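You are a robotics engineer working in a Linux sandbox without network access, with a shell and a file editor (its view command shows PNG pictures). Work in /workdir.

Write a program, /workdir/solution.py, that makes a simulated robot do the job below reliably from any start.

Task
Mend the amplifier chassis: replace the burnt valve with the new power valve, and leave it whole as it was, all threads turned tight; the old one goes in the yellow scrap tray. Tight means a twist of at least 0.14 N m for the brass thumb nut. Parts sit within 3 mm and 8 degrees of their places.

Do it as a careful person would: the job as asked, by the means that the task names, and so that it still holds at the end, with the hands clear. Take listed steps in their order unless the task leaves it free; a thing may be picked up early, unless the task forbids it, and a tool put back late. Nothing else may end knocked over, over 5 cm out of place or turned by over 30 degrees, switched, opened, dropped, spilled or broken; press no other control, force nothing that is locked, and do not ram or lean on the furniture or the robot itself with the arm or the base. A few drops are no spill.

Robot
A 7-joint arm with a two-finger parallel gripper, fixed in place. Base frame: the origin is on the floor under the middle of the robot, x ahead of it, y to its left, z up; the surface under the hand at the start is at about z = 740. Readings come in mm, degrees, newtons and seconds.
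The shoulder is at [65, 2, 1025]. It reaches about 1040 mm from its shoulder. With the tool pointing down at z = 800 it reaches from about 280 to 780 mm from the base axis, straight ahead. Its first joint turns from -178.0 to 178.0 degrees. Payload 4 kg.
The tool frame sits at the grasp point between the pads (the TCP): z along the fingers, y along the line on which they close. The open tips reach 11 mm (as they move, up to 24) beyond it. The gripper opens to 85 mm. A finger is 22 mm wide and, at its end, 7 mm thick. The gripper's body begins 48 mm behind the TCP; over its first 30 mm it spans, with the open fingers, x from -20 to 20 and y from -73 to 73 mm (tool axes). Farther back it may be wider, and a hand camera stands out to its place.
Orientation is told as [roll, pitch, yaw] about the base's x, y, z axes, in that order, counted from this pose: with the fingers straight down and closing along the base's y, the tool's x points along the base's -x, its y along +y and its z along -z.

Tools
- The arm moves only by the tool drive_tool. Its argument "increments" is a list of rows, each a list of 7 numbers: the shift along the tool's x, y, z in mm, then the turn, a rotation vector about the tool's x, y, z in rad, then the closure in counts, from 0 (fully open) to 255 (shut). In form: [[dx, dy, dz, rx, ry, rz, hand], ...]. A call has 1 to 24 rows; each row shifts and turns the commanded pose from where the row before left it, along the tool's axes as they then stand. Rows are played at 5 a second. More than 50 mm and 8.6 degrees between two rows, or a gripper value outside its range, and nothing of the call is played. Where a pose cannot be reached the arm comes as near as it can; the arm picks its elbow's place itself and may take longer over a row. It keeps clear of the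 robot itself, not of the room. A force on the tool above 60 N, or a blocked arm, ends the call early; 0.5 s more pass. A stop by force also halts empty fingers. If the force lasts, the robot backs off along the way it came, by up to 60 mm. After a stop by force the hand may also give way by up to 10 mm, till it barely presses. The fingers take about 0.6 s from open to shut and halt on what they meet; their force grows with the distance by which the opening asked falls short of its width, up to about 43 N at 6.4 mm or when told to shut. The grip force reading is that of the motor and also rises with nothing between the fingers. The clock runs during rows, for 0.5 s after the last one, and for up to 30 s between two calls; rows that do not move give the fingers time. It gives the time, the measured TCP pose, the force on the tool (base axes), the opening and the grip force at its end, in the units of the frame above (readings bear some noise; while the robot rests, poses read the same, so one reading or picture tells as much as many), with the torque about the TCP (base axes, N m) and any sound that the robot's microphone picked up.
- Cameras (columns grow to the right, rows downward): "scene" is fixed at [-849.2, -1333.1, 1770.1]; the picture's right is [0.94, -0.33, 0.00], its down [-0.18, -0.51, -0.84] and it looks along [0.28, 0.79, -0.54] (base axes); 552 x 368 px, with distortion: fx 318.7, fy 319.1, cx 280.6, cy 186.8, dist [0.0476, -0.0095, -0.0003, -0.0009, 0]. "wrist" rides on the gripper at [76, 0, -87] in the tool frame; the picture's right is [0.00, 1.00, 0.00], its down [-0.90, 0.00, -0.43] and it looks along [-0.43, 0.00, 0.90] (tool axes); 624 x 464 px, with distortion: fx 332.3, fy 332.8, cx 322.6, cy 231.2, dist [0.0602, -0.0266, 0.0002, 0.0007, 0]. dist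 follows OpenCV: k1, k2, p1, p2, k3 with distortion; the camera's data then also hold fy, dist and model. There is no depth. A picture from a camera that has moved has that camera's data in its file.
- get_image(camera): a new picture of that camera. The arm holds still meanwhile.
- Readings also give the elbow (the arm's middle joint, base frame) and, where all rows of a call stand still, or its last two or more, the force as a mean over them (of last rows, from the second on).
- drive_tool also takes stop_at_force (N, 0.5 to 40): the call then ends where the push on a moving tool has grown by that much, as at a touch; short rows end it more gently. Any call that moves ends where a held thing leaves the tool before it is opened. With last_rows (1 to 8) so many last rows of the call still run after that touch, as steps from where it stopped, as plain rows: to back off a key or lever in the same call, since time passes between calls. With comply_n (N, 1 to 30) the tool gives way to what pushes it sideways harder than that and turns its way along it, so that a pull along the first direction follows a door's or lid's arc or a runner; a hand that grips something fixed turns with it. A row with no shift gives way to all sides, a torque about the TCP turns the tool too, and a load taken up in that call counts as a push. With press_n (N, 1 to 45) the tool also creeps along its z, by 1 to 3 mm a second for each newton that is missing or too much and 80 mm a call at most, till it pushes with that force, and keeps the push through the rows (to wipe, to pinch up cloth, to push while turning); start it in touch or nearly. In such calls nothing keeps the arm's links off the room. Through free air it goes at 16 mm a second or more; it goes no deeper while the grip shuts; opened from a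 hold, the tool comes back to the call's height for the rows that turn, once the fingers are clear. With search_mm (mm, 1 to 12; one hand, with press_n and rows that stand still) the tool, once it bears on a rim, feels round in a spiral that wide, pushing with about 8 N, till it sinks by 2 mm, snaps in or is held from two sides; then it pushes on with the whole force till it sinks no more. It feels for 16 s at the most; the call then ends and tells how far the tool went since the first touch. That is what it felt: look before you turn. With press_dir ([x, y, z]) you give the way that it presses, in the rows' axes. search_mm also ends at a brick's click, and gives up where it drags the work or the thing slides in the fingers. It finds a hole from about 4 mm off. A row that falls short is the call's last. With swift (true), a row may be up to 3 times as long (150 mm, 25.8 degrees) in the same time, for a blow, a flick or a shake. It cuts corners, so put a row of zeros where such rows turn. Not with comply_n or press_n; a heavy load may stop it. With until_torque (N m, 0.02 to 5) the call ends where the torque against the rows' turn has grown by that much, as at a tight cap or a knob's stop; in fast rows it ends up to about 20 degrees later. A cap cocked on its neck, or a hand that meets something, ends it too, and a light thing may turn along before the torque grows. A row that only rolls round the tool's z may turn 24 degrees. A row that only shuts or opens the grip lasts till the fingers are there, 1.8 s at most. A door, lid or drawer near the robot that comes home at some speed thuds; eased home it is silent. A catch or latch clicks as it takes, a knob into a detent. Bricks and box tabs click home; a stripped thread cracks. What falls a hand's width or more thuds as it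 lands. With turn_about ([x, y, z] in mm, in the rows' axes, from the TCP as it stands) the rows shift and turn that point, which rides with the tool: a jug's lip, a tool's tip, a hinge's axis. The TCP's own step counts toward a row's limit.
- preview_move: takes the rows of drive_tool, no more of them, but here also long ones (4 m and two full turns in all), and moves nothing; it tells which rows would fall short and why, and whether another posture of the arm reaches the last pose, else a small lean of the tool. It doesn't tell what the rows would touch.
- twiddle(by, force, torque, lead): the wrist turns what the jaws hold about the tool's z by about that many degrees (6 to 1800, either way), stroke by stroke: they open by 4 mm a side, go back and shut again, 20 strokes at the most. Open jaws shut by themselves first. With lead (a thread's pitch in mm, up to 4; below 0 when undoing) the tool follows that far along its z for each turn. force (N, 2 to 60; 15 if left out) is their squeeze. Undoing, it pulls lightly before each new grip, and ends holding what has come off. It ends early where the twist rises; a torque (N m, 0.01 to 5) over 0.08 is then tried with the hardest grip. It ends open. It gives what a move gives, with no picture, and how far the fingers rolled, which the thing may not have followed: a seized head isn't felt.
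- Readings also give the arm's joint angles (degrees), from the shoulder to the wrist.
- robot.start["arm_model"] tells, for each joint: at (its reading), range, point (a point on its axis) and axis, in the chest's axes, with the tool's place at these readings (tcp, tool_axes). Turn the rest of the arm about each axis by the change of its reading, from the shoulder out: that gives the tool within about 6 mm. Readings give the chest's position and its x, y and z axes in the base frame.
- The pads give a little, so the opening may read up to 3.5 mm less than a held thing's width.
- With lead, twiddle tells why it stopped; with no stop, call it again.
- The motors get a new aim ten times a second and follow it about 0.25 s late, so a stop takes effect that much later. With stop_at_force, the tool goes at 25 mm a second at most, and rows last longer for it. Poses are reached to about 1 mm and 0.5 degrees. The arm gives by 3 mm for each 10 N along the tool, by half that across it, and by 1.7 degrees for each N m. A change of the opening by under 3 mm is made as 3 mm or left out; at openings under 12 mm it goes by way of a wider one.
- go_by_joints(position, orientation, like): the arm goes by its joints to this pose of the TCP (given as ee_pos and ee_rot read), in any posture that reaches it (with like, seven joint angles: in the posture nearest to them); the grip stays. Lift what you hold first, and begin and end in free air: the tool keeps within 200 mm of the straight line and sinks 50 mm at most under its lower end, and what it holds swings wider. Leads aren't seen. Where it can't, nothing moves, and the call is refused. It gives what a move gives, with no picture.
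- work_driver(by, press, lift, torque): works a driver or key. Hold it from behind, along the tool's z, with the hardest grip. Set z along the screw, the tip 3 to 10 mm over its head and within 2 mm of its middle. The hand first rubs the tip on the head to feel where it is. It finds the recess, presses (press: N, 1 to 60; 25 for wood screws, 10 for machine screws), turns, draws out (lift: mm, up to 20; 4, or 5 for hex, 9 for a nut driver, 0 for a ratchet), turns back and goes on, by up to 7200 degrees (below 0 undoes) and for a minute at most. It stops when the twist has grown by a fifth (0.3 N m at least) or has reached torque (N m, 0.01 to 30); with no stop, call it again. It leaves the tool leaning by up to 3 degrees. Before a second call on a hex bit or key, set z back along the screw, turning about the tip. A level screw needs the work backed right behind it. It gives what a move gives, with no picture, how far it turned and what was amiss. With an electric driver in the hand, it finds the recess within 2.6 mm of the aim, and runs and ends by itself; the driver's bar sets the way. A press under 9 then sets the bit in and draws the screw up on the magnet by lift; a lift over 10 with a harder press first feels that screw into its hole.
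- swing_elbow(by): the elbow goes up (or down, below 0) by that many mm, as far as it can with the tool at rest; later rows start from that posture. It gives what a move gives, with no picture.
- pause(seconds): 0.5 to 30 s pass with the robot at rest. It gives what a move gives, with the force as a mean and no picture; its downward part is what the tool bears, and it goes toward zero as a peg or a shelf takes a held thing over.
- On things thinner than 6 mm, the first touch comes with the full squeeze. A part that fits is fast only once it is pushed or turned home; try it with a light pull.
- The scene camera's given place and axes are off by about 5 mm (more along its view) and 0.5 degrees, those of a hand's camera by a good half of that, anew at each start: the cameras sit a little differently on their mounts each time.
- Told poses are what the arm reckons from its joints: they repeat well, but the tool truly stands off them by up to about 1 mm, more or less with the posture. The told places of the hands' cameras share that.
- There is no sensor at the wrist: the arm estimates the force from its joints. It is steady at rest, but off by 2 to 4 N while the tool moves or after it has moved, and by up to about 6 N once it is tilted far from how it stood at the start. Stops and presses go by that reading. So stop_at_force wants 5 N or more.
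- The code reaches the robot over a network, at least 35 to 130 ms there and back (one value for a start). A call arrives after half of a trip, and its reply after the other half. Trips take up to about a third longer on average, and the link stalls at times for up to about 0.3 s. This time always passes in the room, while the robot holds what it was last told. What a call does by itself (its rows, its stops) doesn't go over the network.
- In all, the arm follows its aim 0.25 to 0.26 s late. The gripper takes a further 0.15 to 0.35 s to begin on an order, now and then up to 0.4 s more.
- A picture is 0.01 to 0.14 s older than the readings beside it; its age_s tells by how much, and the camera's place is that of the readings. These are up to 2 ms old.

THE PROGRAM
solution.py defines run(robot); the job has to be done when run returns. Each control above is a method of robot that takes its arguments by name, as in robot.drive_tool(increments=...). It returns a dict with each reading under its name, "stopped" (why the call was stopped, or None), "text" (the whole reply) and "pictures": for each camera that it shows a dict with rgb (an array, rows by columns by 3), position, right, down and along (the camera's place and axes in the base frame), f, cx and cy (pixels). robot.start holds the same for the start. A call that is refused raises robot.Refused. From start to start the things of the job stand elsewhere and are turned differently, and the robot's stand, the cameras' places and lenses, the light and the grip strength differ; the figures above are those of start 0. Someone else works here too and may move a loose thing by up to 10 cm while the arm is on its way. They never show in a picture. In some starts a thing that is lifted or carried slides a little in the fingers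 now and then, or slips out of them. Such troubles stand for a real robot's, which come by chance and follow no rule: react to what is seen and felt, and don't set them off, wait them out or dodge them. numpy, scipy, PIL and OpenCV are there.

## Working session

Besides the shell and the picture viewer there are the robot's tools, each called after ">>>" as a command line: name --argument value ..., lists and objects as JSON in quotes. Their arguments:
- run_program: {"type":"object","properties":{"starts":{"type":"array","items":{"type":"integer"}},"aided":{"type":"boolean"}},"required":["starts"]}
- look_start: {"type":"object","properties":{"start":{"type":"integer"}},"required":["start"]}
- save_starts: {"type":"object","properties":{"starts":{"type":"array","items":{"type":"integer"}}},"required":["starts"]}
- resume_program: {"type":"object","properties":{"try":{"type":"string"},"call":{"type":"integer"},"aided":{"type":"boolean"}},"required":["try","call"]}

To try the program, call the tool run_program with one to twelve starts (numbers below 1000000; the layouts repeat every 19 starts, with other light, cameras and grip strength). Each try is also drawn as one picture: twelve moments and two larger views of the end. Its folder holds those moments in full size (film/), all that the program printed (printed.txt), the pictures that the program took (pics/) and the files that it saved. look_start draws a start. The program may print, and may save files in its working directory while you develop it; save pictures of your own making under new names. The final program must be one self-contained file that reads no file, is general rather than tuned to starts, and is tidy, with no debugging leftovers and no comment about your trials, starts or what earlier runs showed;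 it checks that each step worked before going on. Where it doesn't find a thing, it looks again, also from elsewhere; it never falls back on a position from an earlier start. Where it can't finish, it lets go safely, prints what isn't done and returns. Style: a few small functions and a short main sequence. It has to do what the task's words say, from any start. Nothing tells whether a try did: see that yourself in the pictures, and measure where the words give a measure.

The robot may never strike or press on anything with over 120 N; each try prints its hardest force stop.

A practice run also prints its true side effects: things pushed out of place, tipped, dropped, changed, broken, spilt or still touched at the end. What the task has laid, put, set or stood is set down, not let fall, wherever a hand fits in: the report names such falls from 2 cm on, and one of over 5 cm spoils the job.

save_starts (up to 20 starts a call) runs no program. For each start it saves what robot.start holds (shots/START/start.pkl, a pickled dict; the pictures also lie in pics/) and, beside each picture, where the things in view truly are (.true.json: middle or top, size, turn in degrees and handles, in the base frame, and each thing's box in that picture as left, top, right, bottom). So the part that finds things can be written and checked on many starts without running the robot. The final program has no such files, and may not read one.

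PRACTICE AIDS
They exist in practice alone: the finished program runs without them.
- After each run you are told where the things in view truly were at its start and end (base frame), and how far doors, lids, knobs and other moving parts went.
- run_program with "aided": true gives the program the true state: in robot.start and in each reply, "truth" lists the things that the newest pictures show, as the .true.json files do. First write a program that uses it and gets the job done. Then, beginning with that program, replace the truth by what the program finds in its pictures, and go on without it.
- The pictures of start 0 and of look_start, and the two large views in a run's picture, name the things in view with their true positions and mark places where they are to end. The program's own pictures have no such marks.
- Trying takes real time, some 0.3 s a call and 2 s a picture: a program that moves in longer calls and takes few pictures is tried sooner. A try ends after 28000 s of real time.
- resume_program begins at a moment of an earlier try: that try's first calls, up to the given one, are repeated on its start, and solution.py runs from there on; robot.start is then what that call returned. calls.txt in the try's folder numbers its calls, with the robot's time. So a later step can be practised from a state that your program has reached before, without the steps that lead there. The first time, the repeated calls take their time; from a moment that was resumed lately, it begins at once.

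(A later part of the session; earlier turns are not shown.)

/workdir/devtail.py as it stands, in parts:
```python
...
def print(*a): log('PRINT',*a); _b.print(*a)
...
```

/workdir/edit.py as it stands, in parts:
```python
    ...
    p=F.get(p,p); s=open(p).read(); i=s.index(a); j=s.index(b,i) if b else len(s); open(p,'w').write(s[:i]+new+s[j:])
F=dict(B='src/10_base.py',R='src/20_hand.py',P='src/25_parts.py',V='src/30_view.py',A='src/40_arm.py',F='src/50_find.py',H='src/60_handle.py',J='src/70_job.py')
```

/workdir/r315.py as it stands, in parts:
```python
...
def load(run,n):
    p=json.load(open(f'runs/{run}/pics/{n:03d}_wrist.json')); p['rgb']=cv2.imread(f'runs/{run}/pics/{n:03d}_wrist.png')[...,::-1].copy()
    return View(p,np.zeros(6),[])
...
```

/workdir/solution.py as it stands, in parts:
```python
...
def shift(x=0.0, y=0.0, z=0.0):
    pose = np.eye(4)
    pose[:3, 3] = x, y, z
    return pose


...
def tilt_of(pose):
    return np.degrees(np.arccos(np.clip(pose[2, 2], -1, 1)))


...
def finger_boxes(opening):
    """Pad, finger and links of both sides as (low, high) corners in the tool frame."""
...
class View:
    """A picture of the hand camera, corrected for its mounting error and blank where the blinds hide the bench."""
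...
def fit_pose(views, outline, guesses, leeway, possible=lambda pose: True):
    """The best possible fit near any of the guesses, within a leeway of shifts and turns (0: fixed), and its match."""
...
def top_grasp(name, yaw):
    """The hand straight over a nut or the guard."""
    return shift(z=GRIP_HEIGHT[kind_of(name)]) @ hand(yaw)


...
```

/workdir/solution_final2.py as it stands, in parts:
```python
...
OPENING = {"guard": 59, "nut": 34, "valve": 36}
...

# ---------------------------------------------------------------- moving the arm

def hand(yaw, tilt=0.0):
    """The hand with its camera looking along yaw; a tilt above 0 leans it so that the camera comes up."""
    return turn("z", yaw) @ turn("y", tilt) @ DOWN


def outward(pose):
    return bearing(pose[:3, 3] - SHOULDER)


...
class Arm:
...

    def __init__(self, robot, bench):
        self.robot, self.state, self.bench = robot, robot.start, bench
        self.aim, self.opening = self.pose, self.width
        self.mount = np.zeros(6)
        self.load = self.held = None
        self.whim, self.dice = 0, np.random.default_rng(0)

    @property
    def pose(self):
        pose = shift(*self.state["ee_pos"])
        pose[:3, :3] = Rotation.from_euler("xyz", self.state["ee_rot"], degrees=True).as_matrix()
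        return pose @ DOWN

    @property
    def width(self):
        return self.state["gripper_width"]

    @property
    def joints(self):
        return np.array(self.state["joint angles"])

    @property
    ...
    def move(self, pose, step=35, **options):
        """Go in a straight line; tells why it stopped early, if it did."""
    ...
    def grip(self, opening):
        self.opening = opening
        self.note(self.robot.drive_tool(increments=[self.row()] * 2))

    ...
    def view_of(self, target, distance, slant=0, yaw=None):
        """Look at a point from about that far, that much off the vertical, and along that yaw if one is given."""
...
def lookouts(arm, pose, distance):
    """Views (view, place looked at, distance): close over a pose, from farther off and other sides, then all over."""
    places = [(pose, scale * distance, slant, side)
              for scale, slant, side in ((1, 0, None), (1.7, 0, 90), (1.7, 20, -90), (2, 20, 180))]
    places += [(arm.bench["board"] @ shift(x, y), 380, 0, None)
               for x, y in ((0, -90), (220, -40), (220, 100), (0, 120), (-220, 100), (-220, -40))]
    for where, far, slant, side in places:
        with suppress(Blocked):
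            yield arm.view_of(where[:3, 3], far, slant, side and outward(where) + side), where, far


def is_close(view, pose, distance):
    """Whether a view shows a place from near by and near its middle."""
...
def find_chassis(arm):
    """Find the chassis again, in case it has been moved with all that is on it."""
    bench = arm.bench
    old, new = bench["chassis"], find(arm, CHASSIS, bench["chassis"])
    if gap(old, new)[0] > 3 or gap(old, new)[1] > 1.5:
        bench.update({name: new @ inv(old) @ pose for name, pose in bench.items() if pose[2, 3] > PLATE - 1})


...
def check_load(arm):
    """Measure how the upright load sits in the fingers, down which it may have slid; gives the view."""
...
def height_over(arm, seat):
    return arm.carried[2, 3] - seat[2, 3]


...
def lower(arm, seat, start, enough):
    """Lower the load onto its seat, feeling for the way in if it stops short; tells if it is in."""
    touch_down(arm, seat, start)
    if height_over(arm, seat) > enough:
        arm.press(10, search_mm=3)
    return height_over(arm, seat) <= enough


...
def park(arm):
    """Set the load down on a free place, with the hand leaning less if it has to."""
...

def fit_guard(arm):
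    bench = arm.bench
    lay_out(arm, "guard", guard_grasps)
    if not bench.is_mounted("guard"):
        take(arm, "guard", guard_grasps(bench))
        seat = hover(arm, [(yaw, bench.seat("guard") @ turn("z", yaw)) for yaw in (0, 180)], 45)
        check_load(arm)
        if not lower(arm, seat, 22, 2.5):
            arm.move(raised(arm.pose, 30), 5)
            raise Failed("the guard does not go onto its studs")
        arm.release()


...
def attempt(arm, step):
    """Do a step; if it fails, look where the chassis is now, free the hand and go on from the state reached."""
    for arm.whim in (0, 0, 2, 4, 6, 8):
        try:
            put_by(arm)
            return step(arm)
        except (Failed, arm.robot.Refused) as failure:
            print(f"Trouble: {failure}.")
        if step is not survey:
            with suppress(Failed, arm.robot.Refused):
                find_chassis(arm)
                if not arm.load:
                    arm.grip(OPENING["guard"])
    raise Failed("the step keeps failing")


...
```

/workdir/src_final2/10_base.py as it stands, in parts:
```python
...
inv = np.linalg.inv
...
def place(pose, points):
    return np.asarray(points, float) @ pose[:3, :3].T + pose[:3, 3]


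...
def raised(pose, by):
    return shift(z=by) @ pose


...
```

View /tmp/z.png

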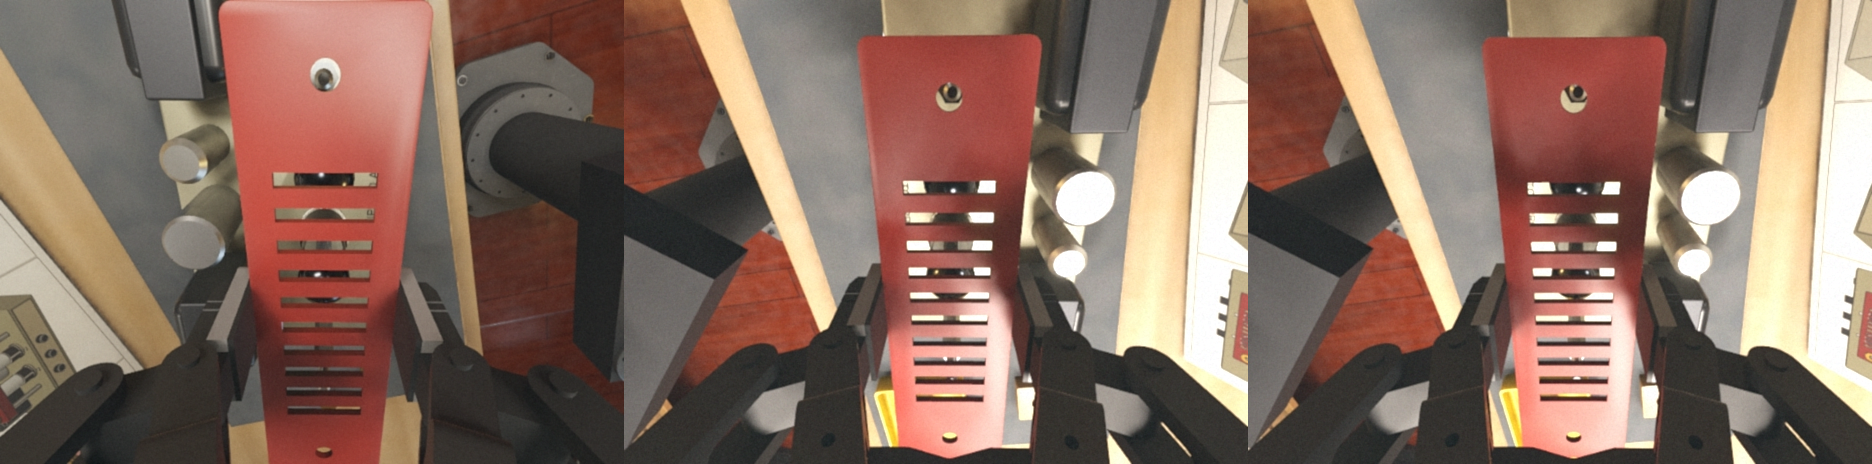

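```bash
cd /workdir && cat > /tmp/m.py <<'EOF'
import sys, json, cv2, pickle, numpy as np
sys.path.insert(0,'/workdir')
import solution as S
np.set_printoptions(precision=1,suppress=True)
def run(pic, tool, label):
    v=S.View(pic,np.zeros(6),[S.place(tool,list(S.product(*zip(l,h)))) for l,h in S.finger_boxes(45.9)])
    car=tool@S.inv(S.top_grasp('guard',0))
    p,q=S.fit_pose([v],S.guard_outline,[S.raised(car,-s) for s in range(0,25,6)],(2,2,3,1.5,1.5,1))
    h=S.inv(tool)@p
    print(label,'in hand',h[:3,3],'q %.2f'%q)
for n in (414,423,426,428,430):
    j=json.load(open(f'runs/040_start343/pics/{n}_wrist.json'))
    pic={k:np.array(v) if isinstance(v,list) else v for k,v in j.items()}
    pic['rgb']=cv2.imread(f'runs/040_start343/pics/{n}_wrist.png')[:,:,::-1].copy()
    cam=np.eye(4); cam[:3,:3]=np.c_[j['right'],j['down'],j['along']]; cam[:3,3]=j['position']
    run(pic,cam@S.inv(S.CAMERA),f'343 {n}')
for n in (101,102,103,104,108,112,120):
    d=pickle.load(open(f'runs/039_start335/v{n}.pkl','rb'))
    run(d['pic'],d['tool'],f'335 {n}')
EOF
python3 /tmp/m.py; grep -n "GUARD_TOP\s*=\|GUARD_TOP,\|THREAD\|NUT_TOP =" src/10_base.py src/25_parts.py; grep -c "was not found" runs/0[23]*/printed.txt | grep -v ":0"; grep -n "LOCATED\|PRINT" runs/039_start335/log.txt | tail -8; sed -n '500,530p;690,715p' runs/039_start335/log.txt | cut -c1-130
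```

```text
343 414 in hand [-11.1 -10.7  29.1] q 0.27
343 423 in hand [-8.  -2.3 21.9] q 0.19
343 426 in hand [0.4 0.2 7.4] q 0.30
343 428 in hand [-0.   1.6  7.2] q 0.17
343 430 in hand [-6.4 -2.7 17.8] q 0.35
335 101 in hand [ 0.9 -0.2  9.5] q 0.79
335 102 in hand [-2.8  0.5 15.8] q 0.48
335 103 in hand [-1.2  0.8 14.3] q 0.93
335 104 in hand [ 1.   0.9 14.7] q 0.88
335 108 in hand [-0.9  0.1 14.7] q 0.90
335 112 in hand [-1.   0.8 20. ] q 0.89
335 120 in hand [0.6 0.3 9.6] q 0.83
src/25_parts.py:6:PLATE, SOCKET_TOP, GUARD_TOP, STUD_TOP = 805.0, 810.0, 893.0, 908.0
src/25_parts.py:8:NUT_TOP = GUARD_TOP + NUT_HEIGHT
src/25_parts.py:15:PITCH, THREAD, SWING, TIGHT = 1.0, 6.3, 239.0, 0.25
src/25_parts.py:70:              *[(x, 0, top, radius) for x in STUDS.values() for top, radius in ((GUARD_TOP, 5.5), (STUD_TOP, 3.5))]]
src/25_parts.py:131:        return (norm(off[:2, 3]) < 4 and abs(off[2, 3]) < (THREAD + 3 if name in STUDS else 4) and tilt_of(off) < 10
runs/023_start162/printed.txt:1
runs/025_start174/printed.txt:2
runs/026_start183/printed.txt:4
runs/026_start184/printed.txt:1
runs/028_start202/printed.txt:1
runs/033_start300/printed.txt:1
runs/035_start315/printed.txt:5
runs/039_start335/printed.txt:1
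456:LOCATED guard chassis [-110. -111.  -38.] board [-198. -109.   17.] tilt 0
470:PRINT Trouble: the guard slipped out of the fingers.
476:LOCATED guard chassis [-112. -112.  -38.] board [-200. -110.   17.] tilt 0
501:LOCATED left nut chassis [-187.   -3.  -42.] board [-261.    8.   13.] tilt 0
699:PRINT Trouble: the right nut was not found.
788:LOCATED right nut chassis [336. 167. -42.] board [279. 109.  13.] tilt 0
827:LOCATED burnt valve chassis [330. -26. -35.] board [249. -82.  20.] tilt 92
832:PRINT The amplifier is mended.
  [look 121] view_of<lookouts<find_lying<locate
LOCATED left nut chassis [-187.   -3.  -42.] board [-261.    8.   13.] tilt 0
    t1642 W2640 grip<plan_grasp<lay_out [142.8, 571.2, 836.8] [0.1, 17.4, -134.8] F [0.5, -1.3, -0.5] Tz 0.02 w 34.4 q [72, 43, -2
    t1643 W2641 grip<plan_grasp<reach_for [142.8, 571.2, 836.8] [0.1, 17.4, -134.8] F [0.5, -1.2, -0.4] Tz 0.02 w 34.4 q [72, 43, 
    t1644 W2643 move<go_up<travel [142.4, 570.2, 959.4] [0.0, 17.3, -134.8] F [1.4, 0.1, 0.9] Tz -0.1 w 34.4 q [69, 35, -32, 82, 3
    t1654 W2655 by_joints<swing<travel [176.2, 603.6, 955.6] [0.0, -0.3, 10.0] F [2.0, -3.5, -0.2] Tz 0.07 w 34.4 q [78, 46, 0, 53
    t1655 W2656 move<travel<reach_for [175.5, 604.1, 831.1] [0.0, -0.2, 10.0] F [2.8, -1.0, 1.3] Tz 0.04 w 34.4 q [79, 52, 0, 64, 
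  [look 122] reach_for<take<set_on_stud<fit_nut
      SIGHT left nut q 0.91 off 0.8
    t1657 W2659 move<settle<reach_for [174.9, 602.7, 813.8] [0.0, -0.2, 10.0] F [1.4, -2.3, 1.0] Tz 0.07 w 34.4 q [79, 53, 0, 65, 
    t1658 W2660 by_joints<settle<reach_for [175.0, 602.8, 814.3] [0.0, -0.2, 10.0] F [1.5, -2.6, -1.4] Tz 0.04 w 34.4 q [78, 53, -
  [look 123] reach_for<take<set_on_stud<fit_nut
      SIGHT left nut q 0.92 off 0.3
    t1660 W2664 move<reach_for<take [175.2, 603.3, 775.7] [0.0, -0.3, 10.0] F [-0.2, -2.3, 0.9] Tz 0.08 w 34.4 q [78, 56, -2, 66, 
    t1662 W2667 grip<take<set_on_stud [175.2, 603.2, 775.6] [0.0, -0.3, 10.0] F [0.4, -1.9, 1.1] Tz 0.07 w 21.7 q [78, 56, -2, 66,
    t1664 W2672 move<lift<take [175.4, 603.1, 801.1] [0.0, -0.3, 10.0] F [-0.5, -2.0, 1.2] Tz -0.09 w 21.7 q [77, 54, -2, 65, 2, 5
    t1665 W2675 move<go_up<travel [175.8, 602.4, 958.6] [0.0, -0.2, 10.0] F [1.3, -3.5, -1.4] Tz -0.04 w 21.7 q [78, 46, -2, 52, 2
    t1667 W2678 move<travel<hover [247.2, 510.6, 959.9] [0.1, -0.2, 10.0] F [0.0, -3.2, 0.1] Tz -0.05 w 21.7 q [67, 35, -4, 72, 2,
  [look 124] check_load<set_on_stud<fit_nut
    t1668 W2682 move<settle<touch_down [246.3, 510.4, 938.1] [0.1, -0.2, 10.0] F [-1.0, -1.2, -1.4] Tz 0.0 w 21.7 q [68, 36, -2, 7
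    t1669 W2684 by_joints<settle<touch_down [247.4, 511.1, 938.4] [0.0, -0.3, 10.0] F [0.0, -2.5, -1.7] Tz -0.02 w 21.7 q [67, 36,
    t1671 W2689 move<touch_down<lower [247.0, 511.1, 925.0] [0.0, -0.3, 10.0] F [1.5, -1.5, 2.0] Tz 0.04 w 21.1 q [67, 37, -4, 76,
    t1673 W2691 grip<set_on_stud<fit_nut [247.0, 511.2, 925.0] [0.0, -0.3, 10.0] F [1.3, -1.7, 1.4] Tz 0.05 w 31.3 q [67, 37, -4, 
    t1674 W2692 move<settle<set_on_stud [247.0, 511.2, 925.0] [0.0, -0.3, 10.0] F [1.4, -1.7, 1.5] Tz 0.05 w 31.3 q [67, 37, -4, 7
    t1674 W2693 by_joints<settle<set_on_stud [247.0, 511.2, 925.0] [0.0, -0.3, 10.0] F [1.3, -1.7, 1.5] Tz 0.05 w 31.3 q [67, 37, 
    t1683 W2713 spin<tighten<fit_nut [247.7, 510.9, 924.7] [0.0, -0.2, 10.3] F [-0.6, 0.1, 1.1] Tz 0.08 w 31.3 q [37, 61, -81, 74,
    t1691 W2730 spin<tighten<fit_nut [247.2, 511.7, 923.7] [0.0, 0.0, 10.0] F [0.3, 0.0, 0.8] Tz -0.1 w 31.3 q [37, 62, -81, 74, 6
    t1699 W2747 spin<tighten<fit_nut [248.0, 511.1, 923.8] [0.3, -0.1, 9.8] F [0.1, -2.8, 0.3] Tz 0.03 w 31.3 q [37, 61, -81, 74, 
    t1707 W2765 spin<tighten<fit_nut [246.9, 511.7, 921.9] [0.0, -0.2, 10.0] F [-2.0, -2.9, 0.7] Tz 0.14 w 31.3 q [37, 62, -81, 74
    t1715 W2781 spin<tighten<fit_nut [247.5, 511.3, 921.9] [0.0, 0.0, 10.0] F [0.0, -2.1, 1.1] Tz 0.02 w 30.7 q [37, 62, -81, 74, 
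    t1723 W2799 spin<tighten<fit_nut [248.4, 511.0, 920.7] [-0.1, 0.0, 10.0] F [0.9, -2.9, 0.2] Tz 0.09 w 31.6 q [37, 62, -81, 74,
  [look 188] view_of<examine<find_lying<locate
    t2491 W4247 move<travel<view_of [196.1, 502.2, 938.0] [0.1, 17.6, 149.8] F [-0.7, -1.6, 0.2] Tz 0.12 w 31.3 q [81, 38, -5, 73,
  [look 189] view_of<find_lying<locate<locate
    t2494 W4254 move<travel<view_of [274.7, 429.3, 943.1] [0.3, -12.5, 134.8] F [1.7, -2.7, 2.5] Tz -0.16 w 31.3 q [46, 27, -12, 9
  [look 190] view_of<examine<find_lying<locate
    t2520 W4308 move<travel<view_of [168.1, 534.9, 980.1] [-0.2, 17.6, 149.6] F [0.8, -1.3, 0.9] Tz 0.1 w 31.3 q [84, 41, -5, 61, 
  [look 191] view_of<find_lying<locate<locate
    t2524 W4314 move<travel<view_of [249.3, 464.6, 944.3] [0.1, -12.4, 134.8] F [0.0, -2.9, -0.9] Tz -0.05 w 31.3 q [50, 29, -14, 
  [look 192] view_of<examine<find_lying<locate
PRINT Trouble: the right nut was not found.
    t2556 W4376 move<travel<view_of [256.8, 488.2, 1029.5] [-0.2, 17.3, 134.9] F [-1.1, -3.7, 0.0] Tz 0.06 w 31.3 q [74, 37, -4, 5
  [look 193] view_of<lookouts<find<find_chassis
    t2560 W4385 grip [255.8, 488.4, 1029.4] [-0.2, 17.4, 135.0] F [-0.4, -2.9, 0.2] Tz 0.02 w 59.2 q [74, 37, -4, 58, 17, 93, -123
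    t2564 W4390 move<travel<view_of [589.8, 317.3, 837.8] [0.0, 17.5, 135.0] F [0.1, -3.3, -1.7] Tz 0.1 w 59.2 q [39, 51, 0, 68, 2
  [look 194] view_of<lookouts<find_lying<locate
    t2566 W4394 move<travel<view_of [496.2, 358.3, 837.6] [-0.1, 17.7, 135.0] F [1.0, -0.7, 1.0] Tz -0.16 w 59.2 q [48, 46, 0, 78,
  [look 195] view_of<find_lying<locate<locate
    t2568 W4399 move<go_up<travel [495.3, 359.2, 956.2] [-0.1, 17.5, 135.0] F [0.1, -1.6, -1.0] Tz -0.05 w 59.2 q [48, 39, -1, 69,
    t2571 W4402 by_joints<swing<travel [531.9, 322.9, 953.8] [0.0, -12.8, 75.0] F [-0.2, -2.0, 0.2] Tz 0.01 w 59.2 q [30, 33, 2, 7
    t2572 W4403 move<travel<view_of [531.2, 323.0, 867.1] [0.0, -12.7, 75.1] F [1.7, -2.8, 1.2] Tz -0.04 w 59.2 q [29, 39, 0, 86, 
  [look 196] view_of<examine<find_lying<locate
    t2589 W4435 move<travel<view_of [526.3, 250.5, 860.6] [-0.1, 17.5, 90.1] F [-0.4, -2.3, -1.4] Tz -0.02 w 59.2 q [41, 46, 10, 7
  [look 197] view_of<find_lying<locate<locate
    t2592 W4441 move<travel<view_of [512.5, 188.1, 874.3] [-0.1, -12.5, 74.8] F [-0.7, -2.3, 0.4] Tz -0.02 w 59.2 q [15, 31, 0, 10
  [look 198] view_of<examine<find_lying<locate
    t2610 W4473 move<travel<view_of [532.3, 341.9, 836.9] [0.1, 17.4, 120.1] F [0.0, -1.7, -0.4] Tz -0.02 w 59.2 q [46, 51, 4, 68,
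```

```bash
cd /workdir && grep -n "^CAMERA\|CAMERA\[" src/*.py | head; cat > /tmp/m.py <<'EOF'
import sys, json, cv2, pickle, numpy as np
sys.path.insert(0,'/workdir')
import solution as S
np.set_printoptions(precision=1,suppress=True)
def run(pic, tool, label):
    v=S.View(pic,np.zeros(6),[S.place(tool,list(S.product(*zip(l,h)))) for l,h in S.finger_boxes(45.9)])
    car=tool@S.inv(S.top_grasp('guard',0))
    p,q=S.fit_pose([v],S.guard_outline,[S.raised(car,-s)@S.shift(x) for s in range(-12,19,4) for x in (-12,-6,0,6,12)],(2,2,3,1.5,1.5,1))
    h=S.inv(tool)@p
    print(label,'in hand',h[:3,3],'q %.2f'%q, 'tool', tool[:3,3], 'guard', p[:3,3], 'tilt %.1f'%S.tilt_of(S.inv(car)@p))
for n in (414,423,426,428,430):
    j=json.load(open(f'runs/040_start343/pics/{n}_wrist.json'))
    pic={k:np.array(v) if isinstance(v,list) else v for k,v in j.items()}
    pic['rgb']=cv2.imread(f'runs/040_start343/pics/{n}_wrist.png')[:,:,::-1].copy()
    cam=np.eye(4); cam[:3,:3]=np.c_[j['right'],j['down'],j['along']]; cam[:3,3]=j['position']
    run(pic,cam@S.inv(S.CAMERA),f'343 {n}')
EOF
timeout 200 python3 /tmp/m.py; sed -n 236,292p src/70_job.py; sed -n 1,176p src/70_job.py | grep -n "lower(\|check_load\|height_over"
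```

```text
src/20_hand.py:11:CAMERA = shift(76, 0, -87) @ turn("y", -25.5)
343 414 in hand [-10.7   8.4   4.7] q 0.39 tool [285.6 487.2 931. ] guard [276.7 497.6 926.6] tilt 2.5
343 423 in hand [-19.5  -2.1  19. ] q 0.25 tool [ 260.   498.2 1023.8] guard [265.7 505.9 998.3] tilt 0.6
343 426 in hand [-14.8   0.3  13.2] q 0.36 tool [ 220.6  484.6 1170.8] guard [ 214.3  489.8 1152.8] tilt 0.6
343 428 in hand [-13.4  -0.7  12.9] q 0.26 tool [ 190.9  463.  1168.6] guard [ 191.6  454.9 1151.9] tilt 1.5
343 430 in hand [-6.8  0.8 -1.5] q 0.32 tool [ 215.3  459.5 1255.3] guard [ 208.5  460.4 1253.9] tilt 0.6
        park(arm)
    with suppress(Missing):
        lay_out(arm, name, partial(nut_grasps, name))
    if arm.bench.is_mounted(name):
        raise Failed(f"the {name} is still on its stud")


def gather_nuts(arm):
    for name in STUDS:
        if not lies_ready(name, arm.bench[name]):
            lay_out(arm, name, partial(nut_grasps, name))


def set_on_stud(arm, name):
    """Bring a nut onto the start of its thread and leave the open fingers round it."""
    bench = arm.bench
    take(arm, name, nut_grasps(name, bench))
    stud = raised(bench.seat(name), THREAD)
    seat = hover(arm, [(0, flat(*stud[:2, 3], yaw_of(hand(outward(stud) - 60) @ arm.held), stud[2, 3]))], 35)
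    check_load(arm)
    if not lower(arm, seat, 13, 3):
        arm.move(raised(arm.pose, 30), 5)
        raise Failed(f"the {name} does not go onto its stud")
    bench[name], arm.load = flat(*arm.carried[:2, 3], 0, stud[2, 3]), None
    arm.grip(WIDTH["nut"] + 10)
    arm.settle(bench[name] @ turning_grasp(bench, name, 1))


def tighten(arm, name):
    """Turn the nut between the fingers down until a further twist no longer moves it."""
    bench = arm.bench
    while bench[name][2, 3] > NUT_TOP + 1.2 * PITCH:
        arm.spin(1)
        bench[name] = raised(bench[name], -PITCH * SWING / 360)
    bench[name] = flat(*bench[name][:2, 3], 0, NUT_TOP)
    tight = False
    for _ in range(8):
        was_tight, tight = tight, "torque" in arm.twiddle(720, torque=TIGHT)
        if was_tight and tight and abs(arm.state["fingers rolled"]) < 90:
            return arm.draw_back()
        if arm.width < WIDTH["nut"] / 2:
            break
        arm.move(raised(arm.pose, NUT_TOP + GRIP_HEIGHT["nut"] - arm.pose[2, 3]))
    arm.draw_back()
    raise Failed(f"the {name} does not get tight")


def fit_nut(arm, name):
    lay_out(arm, name, partial(nut_grasps, name))
    if arm.bench.is_mounted(name):
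        reach_for(arm, name, [(0, turning_grasp(arm.bench, name, 1))])
    else:
        set_on_stud(arm, name)
    tighten(arm, name)


def inspect(arm):
33:        block = BLOCK.sight(check_load(arm), arm.bench["block"], 12)
46:    check_stripe(arm, check_load(arm))
51:        if lower(arm, seat, 18, 4):
88:        if 1.5 < height_over(arm, socket) < highest:
90:            check_load(arm)
94:    return height_over(arm, socket) < 2
102:        view = check_load(arm)
112:        arm.move(raised(arm.pose, 40 - height_over(arm, seat)), 4)
```

```bash
cd /workdir && python3 - <<'EOF'
s=open('/tmp/m.py').read()
s=s.replace("run(pic,cam@S.inv(S.CAMERA),f'343 {n}')","""c,sn=np.cos(np.radians(25.5)),np.sin(np.radians(25.5)); d,a=cam[:3,1],cam[:3,2]
    tool=np.eye(4); tool[:3,:3]=np.c_[-c*d-sn*a,cam[:3,0],-sn*d+c*a]; tool[:3,3]=cam[:3,3]-tool[:3,:3]@(76,0,-87)
    run(pic,tool,f'343 {n}')""").replace("for s in range(-12,19,4) for x in (-12,-6,0,6,12)","for s in range(-6,19,4) for x in (0,)")
open('/tmp/m.py','w').write(s)
EOF
timeout 200 python3 /tmp/m.py; sed -n 18,56p src/70_job.py; sed -n 80,122p src/70_job.py
```

```text
343 414 in hand [1.1 0.  1. ] q 0.43 tool [250.2 464.8 944.6] guard [251.3 464.5 943.5] tilt 0.4
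343 423 in hand [2.3 0.5 4. ] q 0.51 tool [ 216.1  497.9 1028.1] guard [ 218.2  495.2 1025. ] tilt 1.5
343 426 in hand [-0.9  0.5 10.2] q 0.47 tool [ 209.4  442.2 1175.1] guard [ 211.6  442.8 1165.1] tilt 0.3
343 428 in hand [2.  0.3 9.7] q 0.71 tool [ 232.2  474.9 1178.2] guard [ 229.5  476.8 1168.8] tilt 0.7
343 430 in hand [ 3.2 -0.9  2. ] q 0.54 tool [ 237.3  421.6 1259.7] guard [ 237.4  425.4 1258.7] tilt 4.7
            grasps.append((cost + posture([raised(tool, 40), tool])[0] + 0.6 * max(0, 6 - room), grasp))
    return [(cost, grasp) for cost, grasp in grasps if np.isfinite(cost)]


def check_stripe(arm, view):
    """Note how the upright valve is turned in the fingers; tells if the view shows its stripe for that."""
    striped = with_stripe(view, arm.carried)
    if striped is not None:
        arm.hold(arm.load, striped)
    return striped is not None


def sight_block(arm):
    """The block's pose as seen past the valve that is held over it, from higher up if need be."""
    for _ in range(4):
        block = BLOCK.sight(check_load(arm), arm.bench["block"], 12)
        if block is not None:
            arm.bench["block"] = block
            return block
        arm.move(raised(arm.pose, 20))
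    raise Failed("the block is not where it should be")


def stand_in_block(arm):
    """Stand the held valve in its block, turned as far as the arm allows to where it is easily taken for the socket."""
    block, grasps = arm.bench["block"], sorted(plugging_grasps(arm.bench), key=cost_of)[:50]
    places = [flat(*block[:2, 3], yaw, BLOCK_TOP) for yaw in range(0, 360, 10)]
    hover(arm, [(0, pose) for pose in places], 45)
    check_stripe(arm, check_load(arm))
    efforts = [(min(cost + arm.effort(pose @ grasp, "valve") for cost, grasp in grasps), pose) for pose in places]
    seat = hover(arm, [(min(cost + gap(pose, other)[1] / 4 for cost, other in efforts), pose) for pose in places], 45)
    for _ in range(3):
        seat[:2, 3] = sight_block(arm)[:2, 3]
        if lower(arm, seat, 18, 4):
            return arm.release()
        arm.move(arm.carrying(raised(seat, 45)), 5)
    raise Failed("the new valve does not go into its block")


def straighten(arm, over):
    """Bring the held valve upright over a pose, at the height and with the turn that it has."""
    arm.settle(arm.carrying(flat(*over[:2, 3], yaw_of(arm.carried), arm.carried[2, 3])))


def push_home(arm, socket):
    """Push the held valve down the rest of its way, setting it straight after each push; tells if it is home."""
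    for force, highest in ((32, 12.5), (32, 8), (40, 8)):
        if 1.5 < height_over(arm, socket) < highest:
            heard = arm.press(force)
            check_load(arm)
            straighten(arm, socket)
            if "snap" in heard:
                return True
    return height_over(arm, socket) < 2


def plug_in(arm):
    """Push the held valve into the socket, stripe to the front and a little to the back so that its key clears."""
    socket = arm.bench.seat("new valve")
    hover(arm, [(0, socket)], 45)
    for aside in ((0, 1.2), (0, 2.2), (1, 1.2), (-1, 1.2), (0, 0), (0, 1.2, 3), (0, 1.2, -3)):
        view = check_load(arm)
        seat = SOCKET.sight(view, socket, 10)
        if seat is None or not check_stripe(arm, view):
            raise Failed("the socket or the valve's stripe is not where it should be")
        room = clearance(arm.carrying(seat), hand_points(round(arm.width)), arm.bench.things())
        if place(inv(arm.held), (0, 0, 15))[2] > 62 or room < -1:
            raise Failed("the new valve has shifted too far in the fingers")
        touch_down(arm, seat @ flat(*aside), 17)
        if push_home(arm, seat):
            return arm.release()
        arm.move(raised(arm.pose, 40 - height_over(arm, seat)), 4)
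    raise Failed("the new valve does not go into its socket")


def fit_spare(arm):
    """Plug the new valve into the free socket and see that it stands home, upright and stripe to the arrow."""
    bench, name = arm.bench, "new valve"
    if not bench.is_mounted(name):
        take(arm, name, ready_spare(arm))
        plug_in(arm)
    for tilt in (2.5, 4, 6):
```

```bash
cd /workdir && python3 - <<'EOF'
def sub(path, old, new):
    s=open(path).read(); assert s.count(old)==1,(path,old); open(path,'w').write(s.replace(old,new))
sub('src/70_job.py','''def fit_guard(arm):
    bench = arm.bench
''','''def fit_guard(arm):
    """Lower the guard onto its posts; one that seems to stop short of them may only have slid in the fingers."""
    bench = arm.bench
''')
sub('src/70_job.py','''        if not lower(arm, seat, 22, 2.5):
            arm.move(raised(arm.pose, 30), 5)
''','''        if not lower(arm, seat, 22, 2.5):
            check_load(arm)
        if height_over(arm, seat) > 3.5:
            arm.move(raised(arm.pose, 30), 5)
''')
sub('src/70_job.py','''        if step is not survey:
            with suppress(Failed, arm.robot.Refused):
                find_chassis(arm)
                if not arm.load:
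                    arm.grip(OPENING["guard"])
''','''        if arm.is_late:
            break
        if step is not survey:
            with suppress(Failed, arm.robot.Refused):
                if arm.load == "guard":  # It would hide the chassis from the camera.
                    park(arm)
                find_chassis(arm)
                if not arm.load:
                    arm.grip(OPENING["guard"])
''')
sub('src/40_arm.py','''    @property
    def carried(self):
''','''    @property
    def is_late(self):
        return self.state["time_s"] > PATIENCE

    @property
    def carried(self):
''')
sub('src/50_find.py','''            yield arm.view_of(where[:3, 3], far, slant, side and outward(where) + side), where, far
''','''            yield arm.view_of(where[:3, 3], far, slant, side and outward(where) + side), where, far
        if arm.is_late:
            return
''')
sub('src/40_arm.py','''# ---------------------------------------------------------------- moving the arm

''','''# ---------------------------------------------------------------- moving the arm

PATIENCE = 3000  # Seconds after which a search or a failed step is given up.


''')
EOF
./build.sh && diff solution_final2.py solution.py; grep -n "time_s" mock.py build.sh | head -5; python3 - <<'EOF'
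import pickle,glob
f=sorted(glob.glob('/workdir/shots/*/start.pkl'))[0]
d=pickle.load(open(f,'rb')); print(f, d['time_s'], list(d)[:8])
EOF
sed -n 129,133p src/25_parts.py; awk 'length>120' solution.py | wc -l; python3 -m pyflakes solution.py 2>&1 | head
```

```text
Trouble: the arm fell short of its pose.
smoke ok
753a754,756
> PATIENCE = 3000  # Seconds after which a search or a failed step is given up.
> 
> 
805a809,812
>     def is_late(self):
>         return self.state["time_s"] > PATIENCE
> 
>     @property
1024a1032,1033
>         if arm.is_late:
>             return
1715a1725
>     """Lower the guard onto its posts; one that seems to stop short of them may only have slid in the fingers."""
1722a1733,1734
>             check_load(arm)
>         if height_over(arm, seat) > 3.5:
1833a1846,1847
>         if arm.is_late:
>             break
1835a1850,1851
>                 if arm.load == "guard":  # It would hide the chassis from the camera.
>                     park(arm)
/workdir/shots/0/start.pkl 0.0 ['stopped', 'text', 'time_s', 'ee_pos', 'ee_rot', 'contact_force', 'torque', 'gripper_width']
        """Whether a part is on its seat, the new valve the right way round, or a nut at least on its stud."""
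        off = inv(self.seat(name)) @ self[name]
        return (norm(off[:2, 3]) < 4 and abs(off[2, 3]) < (THREAD + 3 if name in STUDS else 4) and tilt_of(off) < 10
                and (name != "new valve" or abs(yaw_of(off)) < 8))

0
python3.13: No module named pyflakes
```

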